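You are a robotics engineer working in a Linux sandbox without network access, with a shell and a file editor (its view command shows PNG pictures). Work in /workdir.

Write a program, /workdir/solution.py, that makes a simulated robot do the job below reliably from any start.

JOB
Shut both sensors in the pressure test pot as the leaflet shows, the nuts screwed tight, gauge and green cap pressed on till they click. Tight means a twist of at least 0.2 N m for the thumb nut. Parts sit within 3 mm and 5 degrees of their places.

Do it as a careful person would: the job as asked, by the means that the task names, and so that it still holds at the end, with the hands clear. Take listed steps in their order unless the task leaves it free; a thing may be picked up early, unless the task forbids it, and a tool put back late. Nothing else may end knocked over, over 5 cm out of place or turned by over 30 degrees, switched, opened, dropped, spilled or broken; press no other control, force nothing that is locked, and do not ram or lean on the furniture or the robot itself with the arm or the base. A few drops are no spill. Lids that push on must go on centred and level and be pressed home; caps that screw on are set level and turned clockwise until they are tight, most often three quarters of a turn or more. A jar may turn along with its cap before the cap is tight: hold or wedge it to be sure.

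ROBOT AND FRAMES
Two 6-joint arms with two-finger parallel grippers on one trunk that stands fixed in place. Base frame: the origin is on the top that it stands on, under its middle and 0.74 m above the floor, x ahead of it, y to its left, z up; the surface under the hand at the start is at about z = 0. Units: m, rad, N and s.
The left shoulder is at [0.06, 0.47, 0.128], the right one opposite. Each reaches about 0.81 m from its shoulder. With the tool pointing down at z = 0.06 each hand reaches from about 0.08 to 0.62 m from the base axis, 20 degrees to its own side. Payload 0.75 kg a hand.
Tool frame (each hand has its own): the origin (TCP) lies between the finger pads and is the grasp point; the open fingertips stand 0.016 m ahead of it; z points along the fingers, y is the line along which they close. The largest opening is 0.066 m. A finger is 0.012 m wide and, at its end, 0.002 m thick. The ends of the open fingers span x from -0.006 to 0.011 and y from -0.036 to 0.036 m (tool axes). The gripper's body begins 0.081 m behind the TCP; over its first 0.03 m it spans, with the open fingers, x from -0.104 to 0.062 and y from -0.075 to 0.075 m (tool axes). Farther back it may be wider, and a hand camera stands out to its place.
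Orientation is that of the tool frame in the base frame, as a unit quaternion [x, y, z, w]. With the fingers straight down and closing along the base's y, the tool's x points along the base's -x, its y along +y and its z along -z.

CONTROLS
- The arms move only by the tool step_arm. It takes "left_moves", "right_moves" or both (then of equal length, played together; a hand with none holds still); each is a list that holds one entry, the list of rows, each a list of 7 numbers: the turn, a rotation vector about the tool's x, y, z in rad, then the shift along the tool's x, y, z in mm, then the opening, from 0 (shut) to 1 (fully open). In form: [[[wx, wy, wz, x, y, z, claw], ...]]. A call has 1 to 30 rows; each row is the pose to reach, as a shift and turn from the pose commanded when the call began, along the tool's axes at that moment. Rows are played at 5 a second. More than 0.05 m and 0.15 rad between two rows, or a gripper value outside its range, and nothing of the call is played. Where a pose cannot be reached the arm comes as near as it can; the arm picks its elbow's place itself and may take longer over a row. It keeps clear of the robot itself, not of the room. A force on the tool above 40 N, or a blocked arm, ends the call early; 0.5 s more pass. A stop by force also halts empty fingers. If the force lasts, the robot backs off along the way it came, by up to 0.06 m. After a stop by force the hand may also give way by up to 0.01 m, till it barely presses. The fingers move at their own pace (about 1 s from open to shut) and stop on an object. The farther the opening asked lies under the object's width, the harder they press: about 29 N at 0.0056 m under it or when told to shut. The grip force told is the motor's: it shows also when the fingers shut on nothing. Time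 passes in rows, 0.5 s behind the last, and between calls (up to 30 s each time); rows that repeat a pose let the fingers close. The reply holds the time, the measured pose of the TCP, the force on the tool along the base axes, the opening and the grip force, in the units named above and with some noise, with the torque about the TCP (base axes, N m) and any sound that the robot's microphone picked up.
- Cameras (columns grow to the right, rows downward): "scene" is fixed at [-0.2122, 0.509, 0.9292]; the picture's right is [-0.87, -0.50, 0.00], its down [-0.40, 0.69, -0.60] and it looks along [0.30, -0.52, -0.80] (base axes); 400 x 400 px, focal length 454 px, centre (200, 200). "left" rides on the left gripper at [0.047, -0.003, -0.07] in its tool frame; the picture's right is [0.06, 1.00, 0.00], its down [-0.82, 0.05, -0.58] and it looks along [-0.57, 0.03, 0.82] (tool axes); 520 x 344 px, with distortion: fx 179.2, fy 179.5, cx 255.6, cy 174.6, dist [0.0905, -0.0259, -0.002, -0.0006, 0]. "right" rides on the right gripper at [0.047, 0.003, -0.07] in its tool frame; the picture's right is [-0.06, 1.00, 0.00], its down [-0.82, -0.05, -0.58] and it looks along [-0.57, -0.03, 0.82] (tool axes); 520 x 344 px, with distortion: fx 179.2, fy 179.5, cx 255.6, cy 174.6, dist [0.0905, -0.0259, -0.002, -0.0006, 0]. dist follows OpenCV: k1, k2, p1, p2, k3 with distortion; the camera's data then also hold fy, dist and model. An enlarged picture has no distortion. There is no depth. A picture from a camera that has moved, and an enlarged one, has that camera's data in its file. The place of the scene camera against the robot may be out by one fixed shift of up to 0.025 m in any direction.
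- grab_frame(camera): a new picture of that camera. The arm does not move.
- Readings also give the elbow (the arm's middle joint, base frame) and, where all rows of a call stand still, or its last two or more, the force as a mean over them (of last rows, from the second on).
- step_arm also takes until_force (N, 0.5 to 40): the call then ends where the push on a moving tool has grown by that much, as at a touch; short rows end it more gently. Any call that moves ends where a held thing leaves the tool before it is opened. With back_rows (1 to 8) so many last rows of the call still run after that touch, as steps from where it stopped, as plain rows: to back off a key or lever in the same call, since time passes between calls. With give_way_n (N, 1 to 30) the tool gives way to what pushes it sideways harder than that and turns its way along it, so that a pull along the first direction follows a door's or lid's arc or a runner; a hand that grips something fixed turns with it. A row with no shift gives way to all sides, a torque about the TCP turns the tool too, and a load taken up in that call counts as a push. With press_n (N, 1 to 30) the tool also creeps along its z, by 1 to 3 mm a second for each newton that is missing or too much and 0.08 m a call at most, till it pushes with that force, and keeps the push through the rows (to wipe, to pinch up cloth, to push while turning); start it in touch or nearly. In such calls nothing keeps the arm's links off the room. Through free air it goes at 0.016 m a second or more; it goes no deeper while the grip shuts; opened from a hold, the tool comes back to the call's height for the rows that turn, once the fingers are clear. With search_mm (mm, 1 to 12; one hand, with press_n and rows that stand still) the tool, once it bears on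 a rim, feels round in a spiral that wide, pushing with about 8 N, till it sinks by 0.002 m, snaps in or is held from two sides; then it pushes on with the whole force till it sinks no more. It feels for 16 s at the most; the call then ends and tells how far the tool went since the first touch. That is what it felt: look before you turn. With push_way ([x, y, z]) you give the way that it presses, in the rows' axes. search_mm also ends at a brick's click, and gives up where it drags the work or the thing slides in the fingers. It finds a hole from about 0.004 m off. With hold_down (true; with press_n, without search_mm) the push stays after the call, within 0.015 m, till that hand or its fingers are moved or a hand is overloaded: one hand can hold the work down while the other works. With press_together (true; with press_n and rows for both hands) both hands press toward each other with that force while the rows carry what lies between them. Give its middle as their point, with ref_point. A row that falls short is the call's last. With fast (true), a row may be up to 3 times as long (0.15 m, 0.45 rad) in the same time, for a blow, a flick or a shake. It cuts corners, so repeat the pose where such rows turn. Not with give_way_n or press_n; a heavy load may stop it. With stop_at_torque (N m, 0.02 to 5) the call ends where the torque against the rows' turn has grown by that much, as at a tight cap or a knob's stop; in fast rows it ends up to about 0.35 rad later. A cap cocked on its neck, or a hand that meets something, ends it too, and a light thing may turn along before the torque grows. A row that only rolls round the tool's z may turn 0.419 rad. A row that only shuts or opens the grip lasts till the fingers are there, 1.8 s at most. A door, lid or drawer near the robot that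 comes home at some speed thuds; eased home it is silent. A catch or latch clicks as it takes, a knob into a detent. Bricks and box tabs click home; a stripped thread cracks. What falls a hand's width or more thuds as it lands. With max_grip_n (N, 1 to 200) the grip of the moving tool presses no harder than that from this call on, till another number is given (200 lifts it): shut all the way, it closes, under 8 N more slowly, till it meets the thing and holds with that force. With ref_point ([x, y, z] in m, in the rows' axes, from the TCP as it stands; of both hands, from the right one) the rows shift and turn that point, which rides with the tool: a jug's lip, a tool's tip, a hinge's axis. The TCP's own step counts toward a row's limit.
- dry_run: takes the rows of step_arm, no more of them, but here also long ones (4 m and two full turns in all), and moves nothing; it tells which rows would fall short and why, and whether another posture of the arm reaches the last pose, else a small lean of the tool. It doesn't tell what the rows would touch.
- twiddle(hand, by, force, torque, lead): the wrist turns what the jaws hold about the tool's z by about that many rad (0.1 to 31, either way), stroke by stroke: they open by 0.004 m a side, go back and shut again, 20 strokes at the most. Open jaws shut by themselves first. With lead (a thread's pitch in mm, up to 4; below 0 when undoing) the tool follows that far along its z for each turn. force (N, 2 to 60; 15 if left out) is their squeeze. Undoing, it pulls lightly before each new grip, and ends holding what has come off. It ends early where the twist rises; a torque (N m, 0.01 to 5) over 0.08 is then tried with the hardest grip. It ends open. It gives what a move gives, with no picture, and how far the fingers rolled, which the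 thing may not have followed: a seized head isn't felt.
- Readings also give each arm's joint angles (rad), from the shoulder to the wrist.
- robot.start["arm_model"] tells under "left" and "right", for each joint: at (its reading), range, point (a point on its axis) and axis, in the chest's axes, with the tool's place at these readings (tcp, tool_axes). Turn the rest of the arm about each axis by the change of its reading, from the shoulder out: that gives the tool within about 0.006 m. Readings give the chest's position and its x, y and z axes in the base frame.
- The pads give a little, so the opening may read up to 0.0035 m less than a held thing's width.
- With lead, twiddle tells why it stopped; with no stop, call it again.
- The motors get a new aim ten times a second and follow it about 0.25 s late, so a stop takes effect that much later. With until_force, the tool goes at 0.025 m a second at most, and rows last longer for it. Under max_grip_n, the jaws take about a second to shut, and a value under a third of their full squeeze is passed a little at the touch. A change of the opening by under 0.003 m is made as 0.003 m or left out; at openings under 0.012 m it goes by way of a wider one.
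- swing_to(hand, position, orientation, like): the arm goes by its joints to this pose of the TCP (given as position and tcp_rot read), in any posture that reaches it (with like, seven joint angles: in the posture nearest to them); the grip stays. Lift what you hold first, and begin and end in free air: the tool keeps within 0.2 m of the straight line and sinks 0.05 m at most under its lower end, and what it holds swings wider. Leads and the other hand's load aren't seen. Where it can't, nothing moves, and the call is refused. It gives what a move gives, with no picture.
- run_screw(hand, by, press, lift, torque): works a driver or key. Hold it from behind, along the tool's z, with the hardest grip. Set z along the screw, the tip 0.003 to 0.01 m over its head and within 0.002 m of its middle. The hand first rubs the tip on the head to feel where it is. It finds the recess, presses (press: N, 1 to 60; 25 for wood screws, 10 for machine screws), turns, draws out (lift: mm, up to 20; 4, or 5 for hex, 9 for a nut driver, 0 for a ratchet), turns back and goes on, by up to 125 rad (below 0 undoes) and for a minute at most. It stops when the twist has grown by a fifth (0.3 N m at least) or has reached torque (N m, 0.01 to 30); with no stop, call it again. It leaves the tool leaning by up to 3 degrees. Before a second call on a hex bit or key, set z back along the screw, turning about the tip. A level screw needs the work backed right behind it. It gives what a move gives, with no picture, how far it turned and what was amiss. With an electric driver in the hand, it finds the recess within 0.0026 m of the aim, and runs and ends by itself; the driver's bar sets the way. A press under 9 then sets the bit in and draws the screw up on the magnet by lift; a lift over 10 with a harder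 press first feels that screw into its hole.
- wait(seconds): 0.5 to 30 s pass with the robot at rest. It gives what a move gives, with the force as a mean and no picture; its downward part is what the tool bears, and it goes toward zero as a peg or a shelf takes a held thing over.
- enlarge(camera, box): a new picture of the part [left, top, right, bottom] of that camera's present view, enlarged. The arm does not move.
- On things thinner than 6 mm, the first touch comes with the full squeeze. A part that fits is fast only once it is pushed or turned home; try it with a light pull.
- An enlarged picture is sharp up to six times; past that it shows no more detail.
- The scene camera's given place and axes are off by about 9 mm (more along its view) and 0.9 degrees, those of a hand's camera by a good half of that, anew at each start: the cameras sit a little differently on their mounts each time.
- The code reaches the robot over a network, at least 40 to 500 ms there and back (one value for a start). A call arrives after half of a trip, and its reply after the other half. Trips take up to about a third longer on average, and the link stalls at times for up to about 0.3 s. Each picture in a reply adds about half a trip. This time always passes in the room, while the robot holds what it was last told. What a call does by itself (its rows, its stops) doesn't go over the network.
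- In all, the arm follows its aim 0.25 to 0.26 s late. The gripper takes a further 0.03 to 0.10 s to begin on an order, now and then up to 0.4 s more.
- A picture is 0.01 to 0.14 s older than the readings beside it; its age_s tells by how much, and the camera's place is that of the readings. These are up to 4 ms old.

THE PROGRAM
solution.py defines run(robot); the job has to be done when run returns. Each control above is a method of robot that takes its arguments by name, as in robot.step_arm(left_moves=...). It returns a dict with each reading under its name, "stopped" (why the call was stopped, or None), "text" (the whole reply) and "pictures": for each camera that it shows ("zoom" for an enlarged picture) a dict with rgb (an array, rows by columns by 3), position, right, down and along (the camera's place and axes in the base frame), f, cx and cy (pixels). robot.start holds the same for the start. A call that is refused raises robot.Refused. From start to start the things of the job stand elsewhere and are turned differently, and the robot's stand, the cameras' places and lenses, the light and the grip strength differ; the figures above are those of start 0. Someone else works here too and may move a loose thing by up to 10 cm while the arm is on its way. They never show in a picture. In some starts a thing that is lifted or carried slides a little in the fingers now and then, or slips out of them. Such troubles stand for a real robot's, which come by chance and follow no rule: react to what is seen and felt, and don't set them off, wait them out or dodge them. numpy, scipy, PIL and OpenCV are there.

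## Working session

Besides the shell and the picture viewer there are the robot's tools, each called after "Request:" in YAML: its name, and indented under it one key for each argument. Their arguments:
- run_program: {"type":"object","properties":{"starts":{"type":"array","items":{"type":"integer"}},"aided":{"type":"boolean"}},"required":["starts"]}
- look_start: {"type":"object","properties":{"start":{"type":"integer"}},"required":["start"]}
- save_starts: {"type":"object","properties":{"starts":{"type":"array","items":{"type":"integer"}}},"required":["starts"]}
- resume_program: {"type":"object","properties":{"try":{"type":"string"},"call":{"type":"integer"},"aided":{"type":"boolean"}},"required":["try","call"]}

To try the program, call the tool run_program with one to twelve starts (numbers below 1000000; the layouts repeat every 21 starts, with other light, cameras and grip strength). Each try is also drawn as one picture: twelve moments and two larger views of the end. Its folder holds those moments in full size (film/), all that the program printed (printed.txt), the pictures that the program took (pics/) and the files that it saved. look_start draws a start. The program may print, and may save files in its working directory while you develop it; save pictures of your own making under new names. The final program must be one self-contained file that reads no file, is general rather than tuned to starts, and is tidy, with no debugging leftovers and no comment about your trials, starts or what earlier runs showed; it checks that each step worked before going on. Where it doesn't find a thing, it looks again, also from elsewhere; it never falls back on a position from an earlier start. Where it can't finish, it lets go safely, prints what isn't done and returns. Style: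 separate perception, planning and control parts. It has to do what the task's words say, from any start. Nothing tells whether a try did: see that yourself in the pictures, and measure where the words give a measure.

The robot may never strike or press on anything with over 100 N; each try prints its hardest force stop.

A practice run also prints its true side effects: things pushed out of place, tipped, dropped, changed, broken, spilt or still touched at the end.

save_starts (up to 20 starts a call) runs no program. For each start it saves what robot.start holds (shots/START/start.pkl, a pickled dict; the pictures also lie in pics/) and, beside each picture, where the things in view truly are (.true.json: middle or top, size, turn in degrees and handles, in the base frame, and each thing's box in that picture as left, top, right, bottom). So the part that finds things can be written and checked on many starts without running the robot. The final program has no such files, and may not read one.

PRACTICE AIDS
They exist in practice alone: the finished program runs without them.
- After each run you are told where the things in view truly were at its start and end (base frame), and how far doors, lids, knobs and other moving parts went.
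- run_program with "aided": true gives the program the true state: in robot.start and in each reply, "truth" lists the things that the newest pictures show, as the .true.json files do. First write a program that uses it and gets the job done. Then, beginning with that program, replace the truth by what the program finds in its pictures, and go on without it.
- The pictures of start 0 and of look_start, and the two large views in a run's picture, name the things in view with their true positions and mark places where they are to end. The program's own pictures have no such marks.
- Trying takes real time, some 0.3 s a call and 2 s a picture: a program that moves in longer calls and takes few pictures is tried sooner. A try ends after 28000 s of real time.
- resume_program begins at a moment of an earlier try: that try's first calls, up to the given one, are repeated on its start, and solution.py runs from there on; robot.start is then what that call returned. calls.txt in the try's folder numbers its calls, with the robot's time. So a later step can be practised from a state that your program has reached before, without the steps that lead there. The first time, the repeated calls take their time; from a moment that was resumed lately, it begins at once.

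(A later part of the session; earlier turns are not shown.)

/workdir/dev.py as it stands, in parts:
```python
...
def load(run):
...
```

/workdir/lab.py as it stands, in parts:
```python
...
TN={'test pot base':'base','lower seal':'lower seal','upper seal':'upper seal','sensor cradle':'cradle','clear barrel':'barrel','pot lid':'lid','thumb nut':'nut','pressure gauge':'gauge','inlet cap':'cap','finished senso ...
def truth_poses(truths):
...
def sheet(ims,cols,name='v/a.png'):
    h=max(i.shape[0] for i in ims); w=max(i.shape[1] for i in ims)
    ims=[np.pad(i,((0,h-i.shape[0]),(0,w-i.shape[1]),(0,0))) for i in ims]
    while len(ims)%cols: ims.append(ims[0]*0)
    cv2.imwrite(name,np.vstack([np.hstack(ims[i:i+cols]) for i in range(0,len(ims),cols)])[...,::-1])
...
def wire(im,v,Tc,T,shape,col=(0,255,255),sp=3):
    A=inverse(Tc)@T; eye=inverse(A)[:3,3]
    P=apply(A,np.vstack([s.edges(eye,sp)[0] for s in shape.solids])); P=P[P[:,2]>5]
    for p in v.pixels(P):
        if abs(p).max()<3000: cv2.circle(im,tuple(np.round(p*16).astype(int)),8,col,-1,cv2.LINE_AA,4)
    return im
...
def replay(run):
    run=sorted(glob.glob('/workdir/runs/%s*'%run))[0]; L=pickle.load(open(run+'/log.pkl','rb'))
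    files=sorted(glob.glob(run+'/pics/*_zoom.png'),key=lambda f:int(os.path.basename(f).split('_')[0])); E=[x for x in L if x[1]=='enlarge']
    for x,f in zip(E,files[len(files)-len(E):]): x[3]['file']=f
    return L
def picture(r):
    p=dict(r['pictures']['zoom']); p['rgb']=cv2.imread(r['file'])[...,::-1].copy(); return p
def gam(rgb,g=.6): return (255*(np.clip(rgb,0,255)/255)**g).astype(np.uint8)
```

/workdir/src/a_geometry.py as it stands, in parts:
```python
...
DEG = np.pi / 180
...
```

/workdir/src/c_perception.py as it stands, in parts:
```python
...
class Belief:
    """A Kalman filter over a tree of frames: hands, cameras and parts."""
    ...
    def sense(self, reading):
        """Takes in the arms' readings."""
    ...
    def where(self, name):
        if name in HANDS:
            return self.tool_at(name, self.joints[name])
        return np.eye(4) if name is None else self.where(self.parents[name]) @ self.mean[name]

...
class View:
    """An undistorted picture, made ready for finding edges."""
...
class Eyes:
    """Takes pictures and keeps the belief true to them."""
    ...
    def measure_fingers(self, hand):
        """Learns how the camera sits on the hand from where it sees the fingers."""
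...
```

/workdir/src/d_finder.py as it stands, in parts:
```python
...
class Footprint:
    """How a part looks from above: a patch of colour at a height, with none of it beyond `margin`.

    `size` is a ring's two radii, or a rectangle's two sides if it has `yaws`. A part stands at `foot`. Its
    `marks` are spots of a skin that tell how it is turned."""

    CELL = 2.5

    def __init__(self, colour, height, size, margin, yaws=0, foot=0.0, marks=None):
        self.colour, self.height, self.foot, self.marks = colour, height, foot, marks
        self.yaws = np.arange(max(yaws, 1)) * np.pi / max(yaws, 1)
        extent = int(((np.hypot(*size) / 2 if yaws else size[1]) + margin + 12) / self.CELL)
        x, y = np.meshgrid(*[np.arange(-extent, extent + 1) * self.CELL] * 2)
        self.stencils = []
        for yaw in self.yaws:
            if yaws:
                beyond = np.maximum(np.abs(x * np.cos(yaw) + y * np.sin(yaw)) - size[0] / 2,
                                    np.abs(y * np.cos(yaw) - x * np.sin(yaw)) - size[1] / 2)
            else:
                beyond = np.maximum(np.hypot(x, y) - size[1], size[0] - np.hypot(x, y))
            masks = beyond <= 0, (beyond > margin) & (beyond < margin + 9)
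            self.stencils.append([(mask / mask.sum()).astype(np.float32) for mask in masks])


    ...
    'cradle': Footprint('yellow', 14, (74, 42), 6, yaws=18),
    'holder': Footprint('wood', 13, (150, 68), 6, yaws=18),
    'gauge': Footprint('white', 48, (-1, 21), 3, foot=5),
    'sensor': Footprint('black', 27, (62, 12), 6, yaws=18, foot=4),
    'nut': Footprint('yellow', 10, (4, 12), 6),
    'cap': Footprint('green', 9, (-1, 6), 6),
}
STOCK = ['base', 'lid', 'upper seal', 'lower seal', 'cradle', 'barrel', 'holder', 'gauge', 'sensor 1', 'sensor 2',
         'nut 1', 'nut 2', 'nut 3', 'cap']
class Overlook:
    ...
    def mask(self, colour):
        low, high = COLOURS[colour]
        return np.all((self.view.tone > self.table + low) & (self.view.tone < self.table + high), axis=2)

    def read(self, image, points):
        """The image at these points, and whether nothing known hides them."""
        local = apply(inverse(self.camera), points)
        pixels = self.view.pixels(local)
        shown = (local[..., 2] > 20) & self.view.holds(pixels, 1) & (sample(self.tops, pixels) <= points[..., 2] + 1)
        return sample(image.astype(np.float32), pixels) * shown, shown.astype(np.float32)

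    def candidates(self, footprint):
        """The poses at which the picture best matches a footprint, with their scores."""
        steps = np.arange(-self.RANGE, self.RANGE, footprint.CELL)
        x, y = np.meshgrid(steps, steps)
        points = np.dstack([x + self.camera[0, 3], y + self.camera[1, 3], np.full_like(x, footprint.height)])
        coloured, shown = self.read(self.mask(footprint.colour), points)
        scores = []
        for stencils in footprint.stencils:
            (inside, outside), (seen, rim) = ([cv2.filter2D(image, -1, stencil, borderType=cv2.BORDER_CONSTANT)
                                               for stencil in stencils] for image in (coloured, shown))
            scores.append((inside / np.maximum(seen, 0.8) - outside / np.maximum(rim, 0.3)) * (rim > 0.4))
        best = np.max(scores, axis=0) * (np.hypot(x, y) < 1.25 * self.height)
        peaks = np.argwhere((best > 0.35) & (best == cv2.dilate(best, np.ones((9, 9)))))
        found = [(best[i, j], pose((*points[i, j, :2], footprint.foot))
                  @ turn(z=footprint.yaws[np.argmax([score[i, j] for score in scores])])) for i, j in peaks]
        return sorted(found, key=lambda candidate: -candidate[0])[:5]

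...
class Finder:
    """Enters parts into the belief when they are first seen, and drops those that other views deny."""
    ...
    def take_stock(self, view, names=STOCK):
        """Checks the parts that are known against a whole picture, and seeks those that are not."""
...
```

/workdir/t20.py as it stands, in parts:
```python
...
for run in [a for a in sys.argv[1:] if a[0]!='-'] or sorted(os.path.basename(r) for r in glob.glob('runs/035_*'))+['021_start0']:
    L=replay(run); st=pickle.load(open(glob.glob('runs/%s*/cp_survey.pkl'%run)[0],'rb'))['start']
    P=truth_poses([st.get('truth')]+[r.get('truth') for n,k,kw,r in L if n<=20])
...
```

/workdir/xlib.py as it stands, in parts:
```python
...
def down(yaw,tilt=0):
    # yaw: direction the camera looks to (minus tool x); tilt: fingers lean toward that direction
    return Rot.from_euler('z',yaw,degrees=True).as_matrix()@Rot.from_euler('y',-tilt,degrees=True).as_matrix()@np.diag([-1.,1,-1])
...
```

```bash
cd /workdir && cat src/g_job.py dev_head.py dev_tail.py x.py lab.py sim.py m.sh
```

```text
# ======================================================================
# The job: the leaflet's steps, each one checked before the next.
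# ======================================================================

class Seat:
    """A part's place in the pot's frame. It comes down from `rise` above it, may first touch at `rim`,
    and is let go at `drop`."""

    def __init__(self, place, rise, rim, drop=0.0):
        self.place, self.rise, self.rim, self.drop = place, rise, rim, drop


SEATS = {
    'lower seal': Seat(shift(z=14), 128, 12, 11.2),
    'cradle': Seat(shift(z=26), 116, 3),
    'sensor 1': Seat(shift(y=SLOT, z=33), 109, 13),
    'sensor 2': Seat(shift(y=-SLOT, z=33), 109, 13),
    'barrel': Seat(shift(z=20), 122, 6),
    'upper seal': Seat(shift(z=104.3), 38, 5.9, 3.8),
    'lid': Seat(shift(z=107.8), 35, 16.2),
    **{'nut %d' % (k + 1): Seat(shift(*rod[:2], 121.0), 28, 9.0, 5.8) for k, rod in enumerate(RODS)},
    'gauge': Seat(shift(z=130.8), 35, 12),
    'cap': Seat(shift(*INLET[:2], 24.1), 25, 11),
}


class Job:
    def __init__(self, robot):
        self.belief = Belief(robot.start)
        self.eyes = Eyes(robot, self.belief)
        self.arms = {hand: Arm(robot, self.belief, hand) for hand in HANDS}

    # ---- looking

    def visit(self, hand, target, *choices, reserved=(), **more):
        """Moves a hand to where its camera sees the target; tells whether there is such a place."""
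        q = Room(self.belief, hand, reserved=reserved).viewpoint(np.array(target, float), *choices, **more)
        if q is not None:
            self.arms[hand].go(q)
        return q is not None

    def survey(self):
        belief = self.belief
        for hand, arm in self.arms.items():
            arm.anchor()
            self.eyes.measure_fingers(hand)
        for hand in HANDS:
            side = np.sign(belief.chains[hand].shoulder[1])
            for target, distance, elevation, swing in (((150, 230, 0), 340, 72, 0), ((200, 200, 0), 330, 60, -45),
                                                       ((120, 200, 0), 330, 80, 50), ((200, 0, 30), 330, 55, 0)):
                if self.visit(hand, np.multiply(target, (1, side, 1)), [distance, distance + 40], [elevation],
                              turns=[side * swing]):
                    self.take_stock(self.eyes.view(hand))

    def watch(self, hand, work=()):
        """Parks a hand where it sees the pot from the side and is clear of the other one at these poses."""
        belief, worker = self.belief, other_than(hand)
        postures = [q for q in (belief.joints_for(worker, T) for T in work) if q is not None]
        reserved = [body for q in postures for body in belief.arm_bodies(worker, q)]
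        if not self.visit(hand, apply(belief.where('base'), (0, 0, 70)), (300, 340, 400, 470), (33, 42, 55),
                          reserved=reserved):
            raise Trouble('the %s hand cannot get out of the way' % hand)
        self.arms[hand].set_opening(OPEN)

    # ---- taking a part

    def fetch(self, name):
        """Picks the part up with the hand that can place it. Gives that arm and the part's place."""
        belief, seat, handling = self.belief, SEATS[name], HANDLING[kind_of(name)]
        plan = plan_transfer(belief, name, belief.where('base') @ seat.place, seat.drop, seat.rise)
        if plan is None:
            raise Trouble('no hand can bring the %s to its place' % name)
        hand, grasp, place = plan
        self.watch(other_than(hand), [shift(z=height) @ T @ grasp for T, heights in (
            (belief.where(name), (0, 60)), (place, (0, seat.rise))) for height in heights])
        place = inverse(belief.where('base')) @ place
        self.pick(self.arms[hand], name, grasp)
        return self.arms[hand], place

    def pick(self, arm, name, grasp):
        belief, handling = self.belief, HANDLING[kind_of(name)]
        arm.go(belief.joints_for(arm.hand, shift(z=55) @ belief.where(name) @ grasp))
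        arm.set_opening(handling.opening)
        for height in (26, 0):
            if name not in self.eyes.look(arm.hand, name):
                raise Trouble('the %s is not where it was' % name)
            T = shift(z=height) @ belief.where(name) @ grasp
            arm.glide(shift(z=8) @ T)
            arm.settle(T, 1.0 if height == 0 else 3.0)
        arm.set_opening(0.0)
        if not -4.5 < arm.width - handling.width < 2.5:
            raise Trouble('the fingers missed the %s' % name)
        belief.attach(name, arm.hand)
        aside = apply(belief.mean[name] @ grasp, FINGERTIP)[1]
        belief.mean[name] = shift(y=-aside) @ belief.mean[name]
        belief.loosen(name, spread(2, 0.7))
        arm.glide(shift(z=32) @ arm.tool)
        if name not in self.eyes.look(arm.hand, name):
            raise Trouble('the %s is not in the hand' % name)

    # ---- placing a part

    def aim(self, name, place, height):
        """The tool's pose with the held part this high over its place."""
        return self.belief.where('base') @ shift(z=height) @ place @ inverse(self.belief.mean[name])

    def offset(self, name, place):
        """Where the part is against its place."""
        return self.belief.between('base', name)[:3, 3] - place[:3, 3]

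    def inspect(self, arm, name):
        """Measures the held part against the pot with both hands' cameras."""
        self.belief.loosen(name, spread(0.3, 0.15))
        seen = self.eyes.look(arm.hand, name, 'base') | self.eyes.look(other_than(arm.hand), name, 'base')
        if not {name, 'base'} <= seen:
            raise Trouble('the %s is not seen over the pot' % name)

    def bring(self, arm, name, place, *heights):
        """Carries the part over the pot and lowers it from height to height, looking at each."""
        arm.go(self.belief.joints_for(arm.hand, self.aim(name, place, SEATS[name].rise)))
        for height in heights:
            self.inspect(arm, name)
            arm.settle(self.aim(name, place, self.offset(name, place)[2]), 1.5)
            arm.glide(self.aim(name, place, height), 7.0)

    def release(self, arm, name, place, rise):
        arm.set_opening(HANDLING[kind_of(name)].loose)
        self.belief.put(name, place, spread(2, 1.5), 'base')
        arm.glide(shift(z=rise) @ arm.tool, free=False)
        return name in self.eyes.look(arm.hand, name, 'base') | self.eyes.look(other_than(arm.hand), name, 'base')

    def place_lower_seal(self, name):
        """A finger does not fit between ring and boss, so the far side is hooked on and the near side let fall."""
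        arm, place = self.fetch(name)
        seat = SEATS[name]
        self.bring(arm, name, place, 24)
        grip = apply(place @ inverse(self.belief.mean[name]), FINGERTIP) * (1, 1, 0) + place[2, 3] * UP
        near = unit(grip * (1, 1, 0))
        hooked = pose(grip) @ turn(*np.cross(near, UP) * 4.5 * DEG) @ pose(-grip) @ place
        arm.settle(self.aim(name, hooked, 23), 1.0)
        self.inspect(arm, name)
        arm.settle(self.aim(name, hooked, 21), 0.8)
        arm.glide(self.aim(name, hooked, seat.drop + 3), 3.0, free=False)
        arm.glide(self.aim(name, pose(0.8 * near) @ hooked, seat.drop), 2.0, free=False)
        self.release(arm, name, place, 40)

    def insert(self, arm, name, place):
        """Pecks until the part goes past the rim of its seat, then lowers it home."""
        seat, bias = SEATS[name], np.zeros(3)
        depth = min(seat.rim - seat.drop, 3.5)
        for peck in range(14):
            if peck % 2 == 0:
                if peck:
                    arm.glide(shift(z=6) @ arm.tool, free=False)
                self.inspect(arm, name)
                arm.settle(self.aim(name, place, seat.rim + 3), 1.0)
            arm.approach(self.aim(name, pose(bias) @ place, seat.rim + 0.5), 4.0, free=False)
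            offset = self.offset(name, place)
            say('peck', peck, offset, 'rim', seat.rim, 'F', arm.reply[arm.hand + '_contact_force'])
            if offset[2] < seat.rim - 0.55 * depth:
                break
            bias -= 0.3 * offset * (1, 1, 0)
        else:
            raise Trouble('the %s does not go in' % name)
        if offset[2] > seat.drop + 1:
            arm.glide(self.aim(name, place, seat.drop - 0.5), 3.0, free=False)
        self.inspect(arm, name)
        if self.offset(name, place)[2] > seat.drop + 2.5:
            raise Trouble('the %s is not down' % name)

    def place_part(self, name):
        arm, place = self.fetch(name)
        self.bring(arm, name, place, SEATS[name].rim + 7)
        self.insert(arm, name, place)
        self.release(arm, name, place, 40)


# ---------------------------------------------------------------- dev harness (not part of the final program)
import pickle, time, os, traceback
np.set_printoptions(precision=2,suppress=True,linewidth=170)
DM=np.array([1/DEG]*3+[1]*3)
TN={'test pot base':'base','lower seal':'lower seal','upper seal':'upper seal','sensor cradle':'cradle','clear barrel':'barrel','pot lid':'lid','thumb nut':'nut','pressure gauge':'gauge','inlet cap':'cap','finished sensor':'sensor','sensor holder':'holder','leaflet':'leaflet'}
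def truth_pose(t):
    c=np.array(t['centre'])*1000
    T=shift(c[0],c[1],t['foot_top_z'][0]*1000)@turn(z=t['yaw']*DEG)
    return T@shift(y=15) if TN[t['name']]=='base' else T
class Logged:
    def __init__(s,robot,n=0):
        s._r=robot; s.start=robot.start; s.n=n; s.log=[]; s.truth=list(robot.start.get('truth') or []); s.last=s.truth; s.Refused=robot.Refused
    def __getattr__(s,k):
        f=getattr(s._r,k)
        def call(**kw):
            s.n+=1
            r=f(**kw)
            if r.get('truth'): s.truth+=r['truth']; s.last=r['truth']
            q=dict(r); q['pictures']={c:{a:b for a,b in p.items() if a!='rgb'} for c,p in (r.get('pictures') or {}).items()}
            s.log.append((s.n,k,kw,q))
            if r.get('stopped'): print('  [%d] STOPPED'%s.n,r['stopped'])
            if r.get('sound') or r.get('sounds'): print('  [%d] SOUND'%s.n,r.get('sound'),r.get('sounds'))
            return r
        return call
def patch(cls,name):
    def deco(fn):
        orig=getattr(cls,name)
        setattr(cls,name,lambda self,*a,**k: fn(orig,self,*a,**k))
    return deco

# ---------------------------------------------------------------- dev reporting
ROBOT=None; RNG=np.random.default_rng(1)
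def say(*a): print('[%d]'%ROBOT.n,*a)
def truth_for(B,name):
    c=[t for t in ROBOT.last if TN.get(t['name'])==kind_of(name)]
    if not c: return None
    mid=apply(B.where(name),B.parts[name].middle)
    return min(c,key=lambda t:length(np.array(t['centre'])*1000-mid))
def truth_stock(job):
    B=job.belief
    for t in ROBOT.truth:
        if t['name'] not in TN: continue
        k=TN[t['name']]; T=truth_pose(t); same=[n for n in B.parts if kind_of(n)==k]
        if any(length(B.where(n)[:2,3]-T[:2,3])<15 for n in same) or (same and k not in('nut','sensor')): continue
        name=k+(' %d'%(len(same)+1) if k in('nut','sensor') else '')
        T[2,3]={'lower seal':9,'sensor':4,'gauge':5}.get(k,0)
        B.put(name,T@shift(*RNG.normal(0,2,2))@turn(z=RNG.normal(0,.03)),spread((.2,.2,4),(4,4,.4)))
def take_stock(self,view):
    truth_stock(self); B=self.belief
    order=sorted(B.parts,key=lambda n:-B.parts[n].radius)
    seen=[n for n in order if n!='leaflet' and self.eyes.confirm(view,n)]
    say('stock',view.camera,seen)
if not hasattr(Job,'take_stock'): Job.take_stock=take_stock
FITS=[]
@patch(Eyes,'good')
def _(orig,self,fit):
    ok=orig(self,fit); FITS.append((fit,ok)); return ok
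@patch(Eyes,'look')
def _(orig,self,camera,*names):
    FITS.clear(); seen=orig(self,camera,*names)
    last={f.name:(f,ok) for f,ok in FITS}
    say('look',camera,' '.join('%s%s:%d/%.2f/%.0f'%('' if ok else '!',n,f.count,f.share,f.surprise) for n,(f,ok) in last.items() if n in names or (f.count>=12 and not ok)))
    if FITS and SAVE_FITS:
        im=np.clip(FITS[0][0].view.colour,0,255).astype(np.uint8)
        for n,(f,ok) in last.items():
            if hasattr(f,'outline'):
                for p,a in zip(f.outline.pixels,f.agreeing): cv2.circle(im,tuple(np.round(p*16).astype(int)),14,((0,255,0) if ok else (255,255,0)) if a else (255,0,255),-1,cv2.LINE_AA,4)
        cv2.imwrite('fit_%03d.jpg'%ROBOT.n,im[...,::-1])
    return seen
SAVE_FITS=True
@patch(Arm,'settle')
def _(orig,self,T,within,*a,**k):
    n=ROBOT.n; r=orig(self,T,within,*a,**k); o,an=self.miss(T,FINGERTIP)
    if VERBOSE or not r: say('settle',within,r,'tries',ROBOT.n-n,o,'%.2f deg'%(an/DEG))
    return r
VERBOSE=False
@patch(Job,'pick')
def _(orig,self,arm,name,grasp):
    T=self.belief.where(name)@grasp
    say('pick',name,arm.hand,'at',T[:3,3],'lean %.0f'%((np.pi-tilt_of(T))/DEG),'q',self.belief.joints_for(arm.hand,T))
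    orig(self,arm,name,grasp)
    say('held: width %.1f'%arm.width,'vs plan',step_of(grasp@self.belief.mean[name])*DM,'sd',self.belief.doubt(arm.hand,name)*DM)
@patch(Job,'inspect')
def _(orig,self,arm,name):
    B=self.belief; before=B.between('base',name)
    try: orig(self,arm,name)
    finally: say('inspect',name,B.between('base',name)[:3,3],'tilt %.2f'%(tilt_of(B.between('base',name))/DEG),'change',step_of(inverse(before)@B.between('base',name))*DM,'sd',B.doubt('base',name)*DM)
@patch(Job,'release')
def _(orig,self,arm,name,place,*a):
    B=self.belief; say('release',name,self.offset(name,place),'F',arm.reply[arm.hand+'_contact_force'])
    r=orig(self,arm,name,place,*a)
    say('released',name,r,step_of(inverse(place)@B.between('base',name))*DM,'truth',{k:v for k,v in (truth_for(B,name) or {}).items() if k in('centre','tilt','yaw','foot_top_z')})
    return r
def report(job):
    B=job.belief
    for n in B.parts:
        c=[truth_pose(t) for t in ROBOT.truth[::-1] if TN.get(t['name'])==kind_of(n)]
        if c: print('  %s'%n,np.round((B.where(n)-min(c,key=lambda T:length(T[:3,3]-B.where(n)[:3,3])))[:3,3],1),end='')
    print()
    for h in HANDS: print('  ',h,B.mean[h+' joints']/DEG,'cam',step_of(inverse(B.mounts[h])@B.mean[h+' camera'])*DM,'fr',job.arms[h].friction.state.T[0]*1e3,job.arms[h].friction.state.T[1])
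def checkpoint(job,tag):
    B=job.belief
    st=dict(n=ROBOT.n,belief={k:v for k,v in B.__dict__.items() if k not in('chains','parts','cache')},parts=list(B.parts),start={k:v for k,v in FIRST.items()},
            arms={h:dict(command=a.command,opening=a.opening,fs=a.friction.state,fc=a.friction.cov) for h,a in job.arms.items()},
            extra={k:v for k,v in job.__dict__.items() if k not in('belief','eyes','arms','robot','finder')})
    pickle.dump(st,open('cp_%s.pkl'%tag.replace(' ','_'),'wb')); say('CHECKPOINT',tag)
def begin(robot,resume=None):
    global ROBOT,FIRST
    ROBOT=Logged(robot); FIRST=robot.start
    if not resume: return Job(ROBOT)
    st=pickle.load(open(resume,'rb')); now=robot.start; FIRST=ROBOT.start=st['start']; ROBOT.n=st['n']
    job=Job(ROBOT); B=job.belief; B.__dict__.update(st['belief']); B.parts={n:SHAPES[kind_of(n)] for n in st['parts']}; job.__dict__.update(st['extra'])
    for h,a in job.arms.items():
        d=st['arms'][h]; a.command,a.opening,a.friction.state,a.friction.cov=d['command'],d['opening'],d['fs'],d['fc']
    return job
def finish(job):
    report(job); pickle.dump(ROBOT.log,open('log.pkl','wb'))
def run(robot):
    t0=time.time(); job=begin(robot); B=job.belief
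    try:
        job.survey(); checkpoint(job,'survey')
    except Exception: traceback.print_exc(file=__import__('sys').stdout)
    print('wall',t0%10000,time.time()%10000, os.cpu_count())
    finish(job)
# offline helpers around the src parts
import pickle, glob, os, sys, time
for _f in sorted(glob.glob('/workdir/src/*.py')): exec(compile(open(_f).read(),_f,'exec'))
np.set_printoptions(precision=2,suppress=True,linewidth=170)
TN={'test pot base':'base','lower seal':'lower seal','upper seal':'upper seal','sensor cradle':'cradle','clear barrel':'barrel','pot lid':'lid','thumb nut':'nut','pressure gauge':'gauge','inlet cap':'cap','finished sensor':'sensor','sensor holder':'holder'}
def truth_poses(truths):
    P={}
    for tr in truths:
        for t in tr or []:
            if t['name'] not in TN: continue
            k=TN[t['name']]; c=np.array(t['centre'])*1000
            T=shift(c[0],c[1],t['foot_top_z'][0]*1000)@turn(z=t['yaw']*DEG)
            if k=='base': T=T@shift(y=15)
            same=[n for n in P if kind_of(n)==k]
            if any(length(P[n][:2,3]-T[:2,3])<8 for n in same): continue
            P[k+(' %d'%(len(same)+1) if k in('nut','sensor') else '')]=T
    return P
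def draw(rgb,fits,scale=1):
    im=cv2.resize(rgb,None,fx=scale,fy=scale,interpolation=cv2.INTER_CUBIC)
    for f in fits:
        if not hasattr(f,'outline'): continue
        for p,ok in zip(f.outline.pixels,f.agreeing):
            cv2.circle(im,tuple(np.round(((p+.5)*scale-.5)*16).astype(int)),12,(0,255,0) if ok else (255,0,255),-1,cv2.LINE_AA,4)
    return im
def sheet(ims,cols,name='v/a.png'):
    h=max(i.shape[0] for i in ims); w=max(i.shape[1] for i in ims)
    ims=[np.pad(i,((0,h-i.shape[0]),(0,w-i.shape[1]),(0,0))) for i in ims]
    while len(ims)%cols: ims.append(ims[0]*0)
    cv2.imwrite(name,np.vstack([np.hstack(ims[i:i+cols]) for i in range(0,len(ims),cols)])[...,::-1])
DM=np.array([1/DEG]*3+[1]*3)
def wire(im,v,Tc,T,shape,col=(0,255,255),sp=3):
    A=inverse(Tc)@T; eye=inverse(A)[:3,3]
    P=apply(A,np.vstack([s.edges(eye,sp)[0] for s in shape.solids])); P=P[P[:,2]>5]
    for p in v.pixels(P):
        if abs(p).max()<3000: cv2.circle(im,tuple(np.round(p*16).astype(int)),8,col,-1,cv2.LINE_AA,4)
    return im
def load_cp(path):
    st=pickle.load(open(path,'rb')); B=Belief(st['start']); B.__dict__.update(st['belief']); B.parts={n:SHAPES[kind_of(n)] for n in st['parts']}; return B,st
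def replay(run):
    run=sorted(glob.glob('/workdir/runs/%s*'%run))[0]; L=pickle.load(open(run+'/log.pkl','rb'))
    files=sorted(glob.glob(run+'/pics/*_zoom.png'),key=lambda f:int(os.path.basename(f).split('_')[0])); E=[x for x in L if x[1]=='enlarge']
    for x,f in zip(E,files[len(files)-len(E):]): x[3]['file']=f
    return L
def picture(r):
    p=dict(r['pictures']['zoom']); p['rgb']=cv2.imread(r['file'])[...,::-1].copy(); return p
def gam(rgb,g=.6): return (255*(np.clip(rgb,0,255)/255)**g).astype(np.uint8)
# offline planning checks on the saved starts
from lab import *
import json
def world(s):
    st=pickle.load(open('shots/%d/start.pkl'%s,'rb')); B=Belief(st)
    tr=[json.load(open(f)) for f in glob.glob('shots/%d/pics/*.true.json'%s)]
    tr=[t['things'] if isinstance(t,dict) and 'things' in t else t for t in tr]
    TN['leaflet']='leaflet'
    for n,T in truth_poses(tr).items():
        T[2,3]={'lower seal':9,'sensor':4,'gauge':5}.get(kind_of(n),0); B.put(n,T,spread(1,1))
    return B
if __name__=='__main__':
    for s in map(int,sys.argv[1:]):
        B=world(s); out=[]
        for name,seat in SEATS.items():
            if name in B.parts:
                t=time.time(); p=plan_transfer(B,name,B.where('base')@seat.place,seat.drop,seat.rise)
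                if p: 
                    T=p[2]@p[1]; out.append('%s:%s/%.0f/%.1fs'%(name,p[0][0],(np.pi-tilt_of(T))/DEG,time.time()-t))
                else: out.append('%s:NONE/%.1fs'%(name,time.time()-t))
            B.put(name,seat.place,spread(1,1),'base')
        print(s,' '.join(out),flush=True)
#!/bin/bash
# m.sh run cols n1 n2 ... : montage of fit pictures (f) or raw (prefix r)
python3 - "$@" <<'PY'
import sys,cv2,glob,numpy as np
sys.path.insert(0,'/workdir')
if any(a[0]=='r' for a in sys.argv[3:]):
    from lab import replay
    R={n:r.get('file') for n,k,kw,r in replay(sys.argv[1])}
run=glob.glob('/workdir/runs/%s*'%sys.argv[1])[0]; cols=int(sys.argv[2]); ims=[]
for a in sys.argv[3:]:
    f=R[int(a[1:])] if a[0]=='r' else '%s/fit_%03d.jpg'%(run,int(a))
    im=cv2.imread(f); im=np.zeros((347,520,3),np.uint8) if im is None else im; im=cv2.resize(im,(520,347)) if im.shape[:2]!=(347,520) else im
    im=(255*(im/255.)**0.75).astype(np.uint8); cv2.putText(im,a,(3,14),0,0.5,(0,255,255),1); ims.append(im)
while len(ims)%cols: ims.append(ims[0]*0)
cv2.imwrite('/workdir/v/a.png',np.vstack([np.hstack(ims[i:i+cols]) for i in range(0,len(ims),cols)]))
PY
```

```bash
cd /workdir && ls runs | tail -12 && python3 - <<'E'
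from lab import *
for run in ['035_start1','035_start8']:
    L=replay(run)
    ims=[cv2.resize(gam(picture(r)['rgb'],.8),(520,347)) for n,k,kw,r in L if k=='enlarge' and n>4]
    ims.append(cv2.resize(cv2.imread('shots/%s/pics/000_scene.png'%run.split('start')[1])[...,::-1],(347,347)))
    sheet(ims,3,'v/%s.png'%run[-1])
    print([(n,kw['camera']) for n,k,kw,r in L if k=='enlarge'])
E
```

```text
029_start0
030_start0
031_start0
032_start0
033_start0
034_start0
035_start1
035_start12
035_start15
035_start3
035_start7
035_start8
[(2, 'left'), (4, 'right'), (6, 'left'), (8, 'left'), (10, 'left'), (12, 'left'), (14, 'right'), (16, 'right'), (18, 'right'), (20, 'right')]
[(2, 'left'), (4, 'right'), (6, 'left'), (8, 'left'), (10, 'left'), (12, 'left'), (14, 'right'), (16, 'right'), (18, 'right'), (20, 'right')]
```

View /workdir/v/1.png

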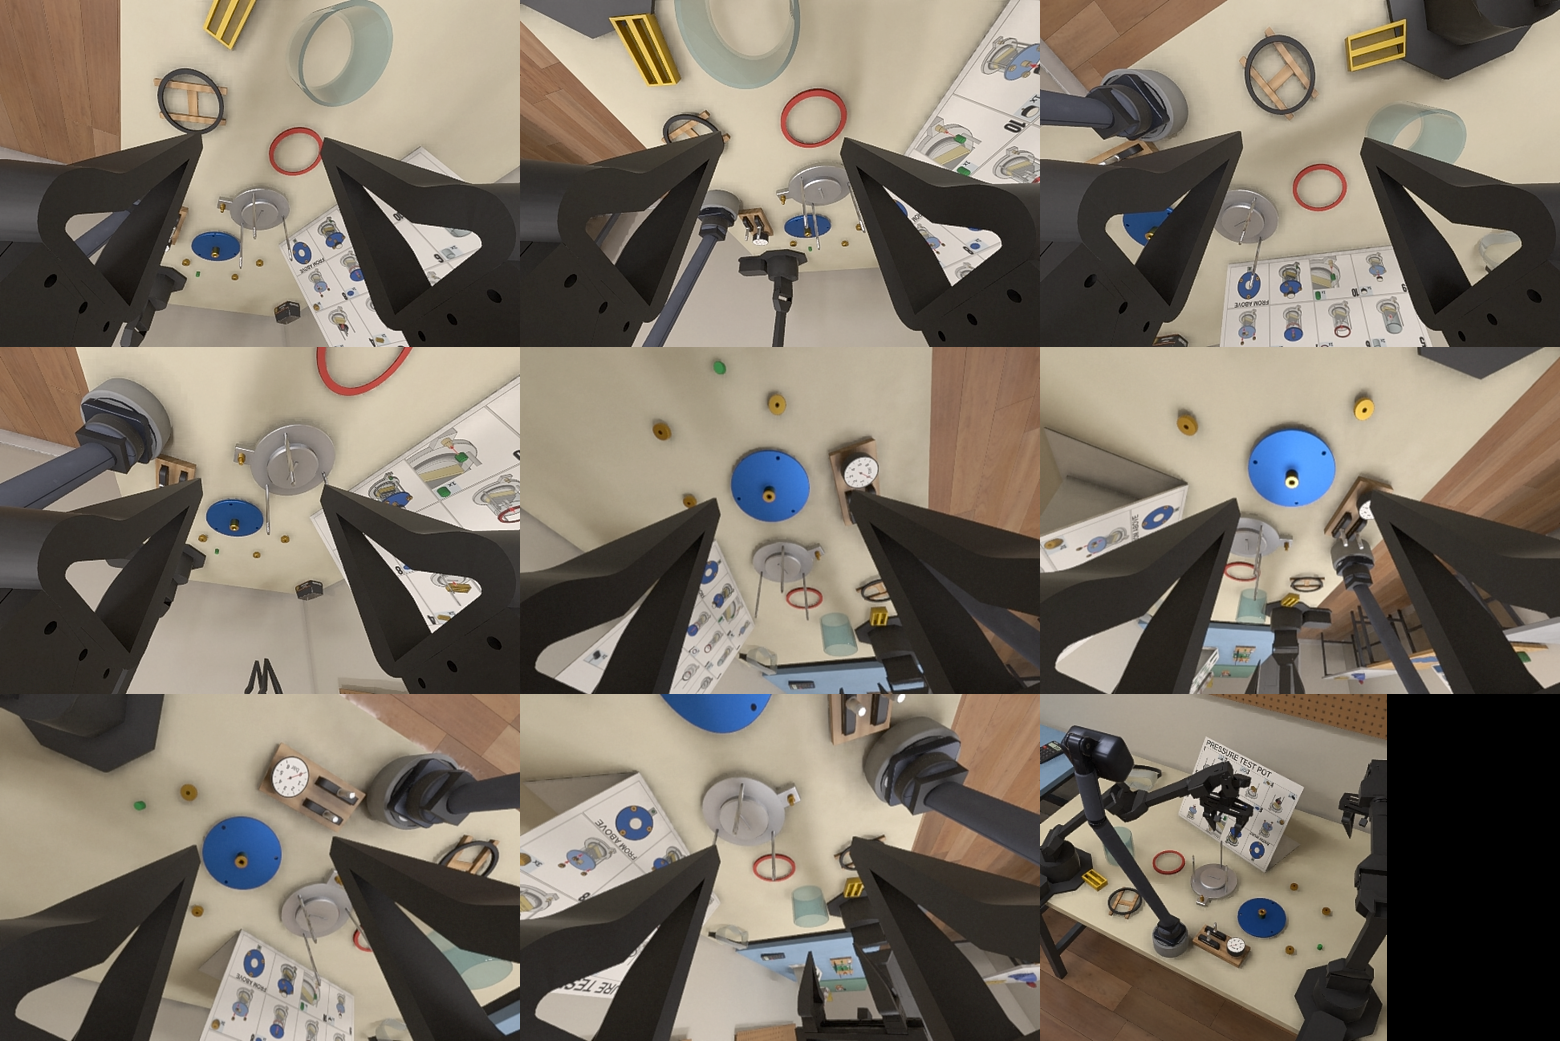

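View /workdir/v/8.png

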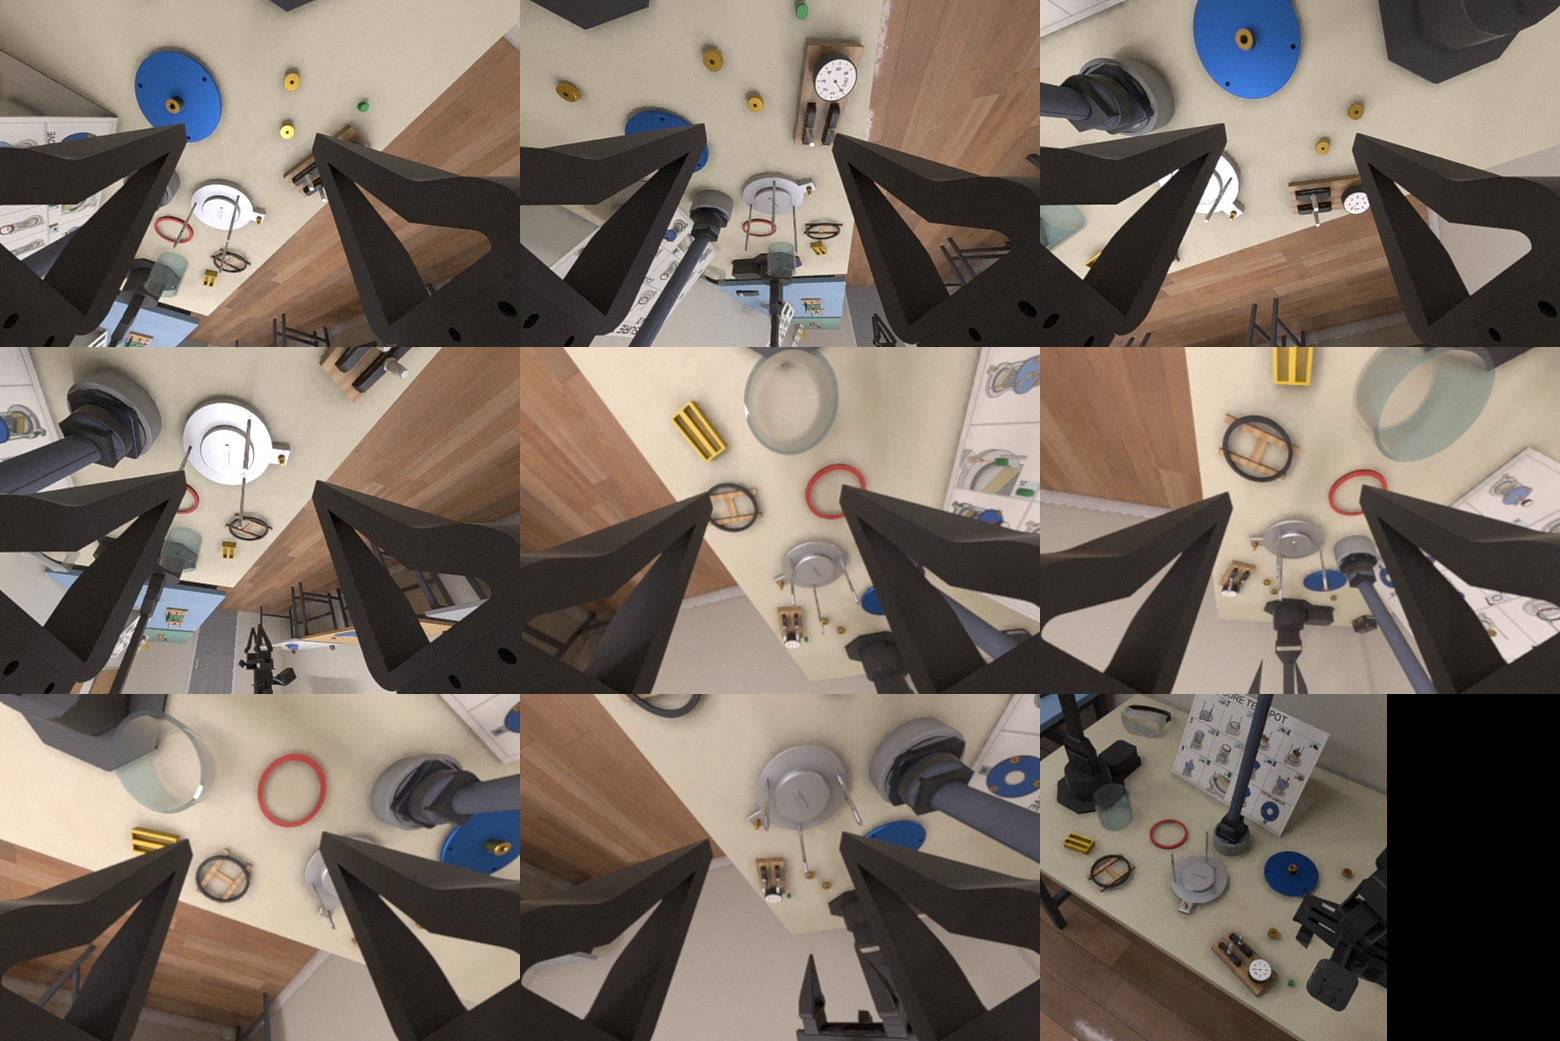

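```bash
cd /workdir && python3 - <<'E'
import re
p='src/d_finder.py'; s=open(p).read()
s=s.replace('''    `size` is a ring's two radii, or a rectangle's two sides if it has `yaws`. A part stands at `foot`. Its
    `marks` are spots of a skin that tell how it is turned."""

    CELL = 2.5

    def __init__(self, colour, height, size, margin, yaws=0, foot=0.0, marks=None):
        self.colour, self.height, self.foot, self.marks = colour, height, foot, marks
''','''    `size` is a ring's two radii, or a rectangle's two sides if it has `yaws`. A part stands at `foot`. Its
    `marks` are spots of a skin that tell how it is turned. It is sought up to `slant` from straight down."""

    CELL = 2.5

    def __init__(self, colour, height, size, margin, yaws=0, foot=0.0, marks=None, slant=50):
        self.colour, self.height, self.foot, self.marks, self.slant = colour, height, foot, marks, slant
''')
s=s.replace("""    'holder': Footprint('wood', 13, (150, 68), 6, yaws=18),
    'gauge': Footprint('white', 48, (-1, 21), 3, foot=5),
    'sensor': Footprint('black', 27, (62, 12), 6, yaws=18, foot=4),
    'nut': Footprint('yellow', 10, (4, 12), 6),
    'cap': Footprint('green', 9, (-1, 6), 6),
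""","""    'holder': Footprint('wood', 13, (150, 68), 6, yaws=18, slant=42),
    'gauge': Footprint('white', 48, (-1, 21), 3, foot=5, slant=42),
    'sensor': Footprint('black', 27, (62, 12), 6, yaws=18, foot=4, slant=35),
    'nut': Footprint('yellow', 10, (4, 12), 6, slant=42),
    'cap': Footprint('green', 9, (-1, 6), 6, slant=42),
""")
s=s.replace("'barrel', 'holder', 'gauge', 'sensor 1'","'barrel', 'gauge', 'holder', 'sensor 1'")
s=s.replace('''        coloured, shown = self.read(self.mask(footprint.colour), points)
        scores = []
        for stencils in footprint.stencils:
            (inside, outside), (seen, rim) = ([cv2.filter2D(image, -1, stencil, borderType=cv2.BORDER_CONSTANT)
                                               for stencil in stencils] for image in (coloured, shown))
            scores.append((inside / np.maximum(seen, 0.8) - outside / np.maximum(rim, 0.3)) * (rim > 0.4))
        best = np.max(scores, axis=0) * (np.hypot(x, y) < 1.25 * self.height)
''','''        coloured, shown = self.read(self.mask(footprint.colour), points)
        ground = self.read(self.mask('table') | (self.mask('wood') & bool(footprint.foot)), points)[0]
        scores = []
        for patch, border in footprint.stencils:
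            inside, seen, outside, bare, rim = (
                cv2.filter2D(image, -1, stencil, borderType=cv2.BORDER_CONSTANT) for image, stencil in
                ((coloured, patch), (shown, patch), (coloured, border), (ground, border), (shown, border)))
            scores.append((inside / np.maximum(seen, 0.7) - outside / np.maximum(rim, 0.3))
                          * (rim > 0.4) * (bare > 0.45 * rim))
        best = np.max(scores, axis=0) * (np.hypot(x, y) < np.tan(footprint.slant * DEG) * self.height)
''')
open(p,'w').write(s)
E
python3 t20.py
```

```text
035_start1 10.2s 0.6s leaflet votes 145.65673828125 missing ['sensor 1', 'nut 1']
    base@6/8:6/-1d upper seal@6/8:7 lower seal@6/7:6z8.6 cradle@6/6:7/-1d barrel@6/6:8 holder@6/2:370/3d lid@12/5:5/-1d sensor 1@12/1:100/23dz5.8 gauge@14/3:4z5.2 nut 1@14/1:702 nut 2@14/3:590 nut 3@14/3:627 cap@14/2:5 sensor 2@18/2:5/-1dz4.7 leaflet@None/None:8/1d
035_start12 7.6s 0.6s leaflet votes 72.34765625 missing []
    base@6/6:4/-1d lid@6/5:3/-0d gauge@6/6:1z4.6 holder@6/6:1/-0d sensor 1@6/7:0/-0dz4.1 sensor 2@6/7:0/-0dz4.7 nut 1@6/3:5 cap@6/3:3 nut 2@8/4:4 nut 3@10/4:4 upper seal@14/3:6 lower seal@14/4:4z8.7 cradle@14/3:6/-0d barrel@16/2:7 leaflet@None/None:691/164d
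035_start15 7.8s 0.6s leaflet votes 171.5517578125 missing []
    base@6/6:3/-0d upper seal@6/7:2 lower seal@6/5:2z8.4 cradle@6/5:1/0d barrel@6/6:1 holder@6/3:449/-32d gauge@14/3:5z5.1 sensor 1@6/2:4/-0dz6.7 sensor 2@6/3:3/-0dz4.9 nut 1@14/2:8 nut 2@14/3:5 nut 3@14/3:5 cap@14/3:6 lid@16/3:5/0d leaflet@None/None:11/3d
035_start3 10.0s 0.6s leaflet votes 147.146484375 missing ['holder', 'sensor 1', 'nut 1']
    base@6/7:3/2d upper seal@6/5:2 lower seal@6/3:2z8.4 cradle@6/3:1/1d barrel@6/3:1 holder@6/1:436/14d lid@14/4:3/0d gauge@14/3:3z6.9 sensor 2@14/2:4/-1dz6.6 nut 1@14/1:5 nut 2@14/2:4 nut 3@14/3:4 cap@16/2:3 sensor 1@12/1:2/-0dz4.6 leaflet@None/None:12/-1d
035_start7 11.2s 0.6s leaflet votes 131.82421875 missing ['sensor 2']
    upper seal@6/6:5 lower seal@6/5:2z9.5 cradle@6/6:5/-0d barrel@6/4:7 holder@6/2:440/13d base@8/7:4/-0d lid@14/4:3/-1d gauge@14/2:2z6.0 sensor 1@12/3:1/-0dz5.4 nut 1@14/3:4 nut 2@14/2:4 nut 3@14/3:3 cap@14/3:3 sensor 2@18/1:2/-1dz2.7 leaflet@None/None:13/1d
035_start8 10.2s 0.6s leaflet votes 73.80908203125 missing ['holder', 'nut 3']
    base@6/8:3/-0d lid@6/5:0/-1d sensor 1@6/6:3/-1dz4.7 nut 1@6/6:1 nut 2@6/6:2 cap@6/4:3 gauge@8/5:3z5.2 sensor 2@8/6:3/-1dz5.1 upper seal@14/3:5 lower seal@14/4:5z8.8 cradle@14/3:7/-1d barrel@16/2:6 leaflet@None/None:633/-154d
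021_start0 10.2s 0.6s leaflet votes 171.431640625 missing ['holder', 'nut 2']
    upper seal@6/7:2 lower seal@6/6:2z9.3 cradle@6/4:1/-0d barrel@6/6:3 holder@6/1:449/-22d base@12/5:3/-0d lid@14/4:3/-0d gauge@14/3:3z5.7 sensor 1@14/2:24/2dz3.2 sensor 2@14/2:22/-1d nut 1@14/2:4 nut 2@14/1:4 nut 3@14/2:3 cap@16/2:3 leaflet@None/None:12/0d
```

```bash
cd /workdir && cat > t21.py <<'E'
from lab import *
TN['leaflet']='leaflet'
class R: pass
run=sys.argv[1]
L=replay(run); st=pickle.load(open(glob.glob('runs/%s*/cp_survey.pkl'%run)[0],'rb'))['start']
P=truth_poses([st.get('truth')]+[r.get('truth') for n,k,kw,r in L if n<=20])
print({k:np.round(v[:3,3]).tolist() for k,v in P.items()})
B=Belief(st); rb=R(); rb.start=st; E=Eyes(rb,B); F=Finder(B,E); ims=[]
for n,kind,kw,r in L:
    if n>20: break
    if kind!='enlarge': B.sense(r); continue
    cam=kw['camera']
    if n<5:
        rb.enlarge=lambda **k: {'pictures':{'zoom':picture(r)}}; E.measure_fingers(cam); continue
    v=View(B,cam,picture(r)); F.take_stock(v); im=gam(picture(r)['rgb'],.8).copy()
    for p in B.parts: wire(im,v,B.where(v.frame),B.where(p),B.parts[p],(0,255,255) if p!='holder' else (255,0,255))
    ims.append(im)
print({k:np.round(B.where(k)[:3,3]).tolist() for k in B.parts})
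sheet(ims,3)
E
python3 t21.py 035_start1
```

```text
{'base': [260.0, 8.0, 0.0], 'lower seal': [53.0, 201.0, 9.0], 'cradle': [75.0, 338.0, 0.0], 'sensor 1': [284.0, 172.0, 4.0], 'sensor 2': [251.0, 165.0, 4.0], 'barrel': [210.0, 342.0, 0.0], 'upper seal': [263.0, 182.0, 0.0], 'lid': [204.0, -187.0, 0.0], 'nut 1': [129.0, 369.0, 0.0], 'nut 2': [82.0, 338.0, 0.0], 'nut 3': [-29.0, 258.0, 0.0], 'gauge': [56.0, -177.0, 5.0], 'cap': [190.0, -373.0, 0.0], 'holder': [58.0, -131.0, 0.0], 'sensor 3': [42.0, -100.0, 4.0], 'sensor 4': [76.0, -101.0, 4.0], 'nut 4': [362.0, -225.0, 0.0], 'leaflet': [524.0, 61.0, 0.0]}
{'base': [265.0, 5.0, 0.0], 'upper seal': [270.0, 180.0, -1.0], 'lower seal': [59.0, 201.0, 9.0], 'cradle': [82.0, 338.0, -0.0], 'barrel': [218.0, 341.0, 0.0], 'holder': [-88.0, 209.0, -0.0], 'lid': [208.0, -190.0, 0.0], 'sensor 1': [54.0, -1.0, 6.0], 'gauge': [60.0, -179.0, 5.0], 'nut 1': [323.0, -350.0, -0.0], 'nut 2': [141.0, -308.0, -0.0], 'nut 3': [367.0, -229.0, -0.0], 'cap': [194.0, -377.0, -0.0], 'sensor 2': [47.0, -102.0, 5.0]}
```

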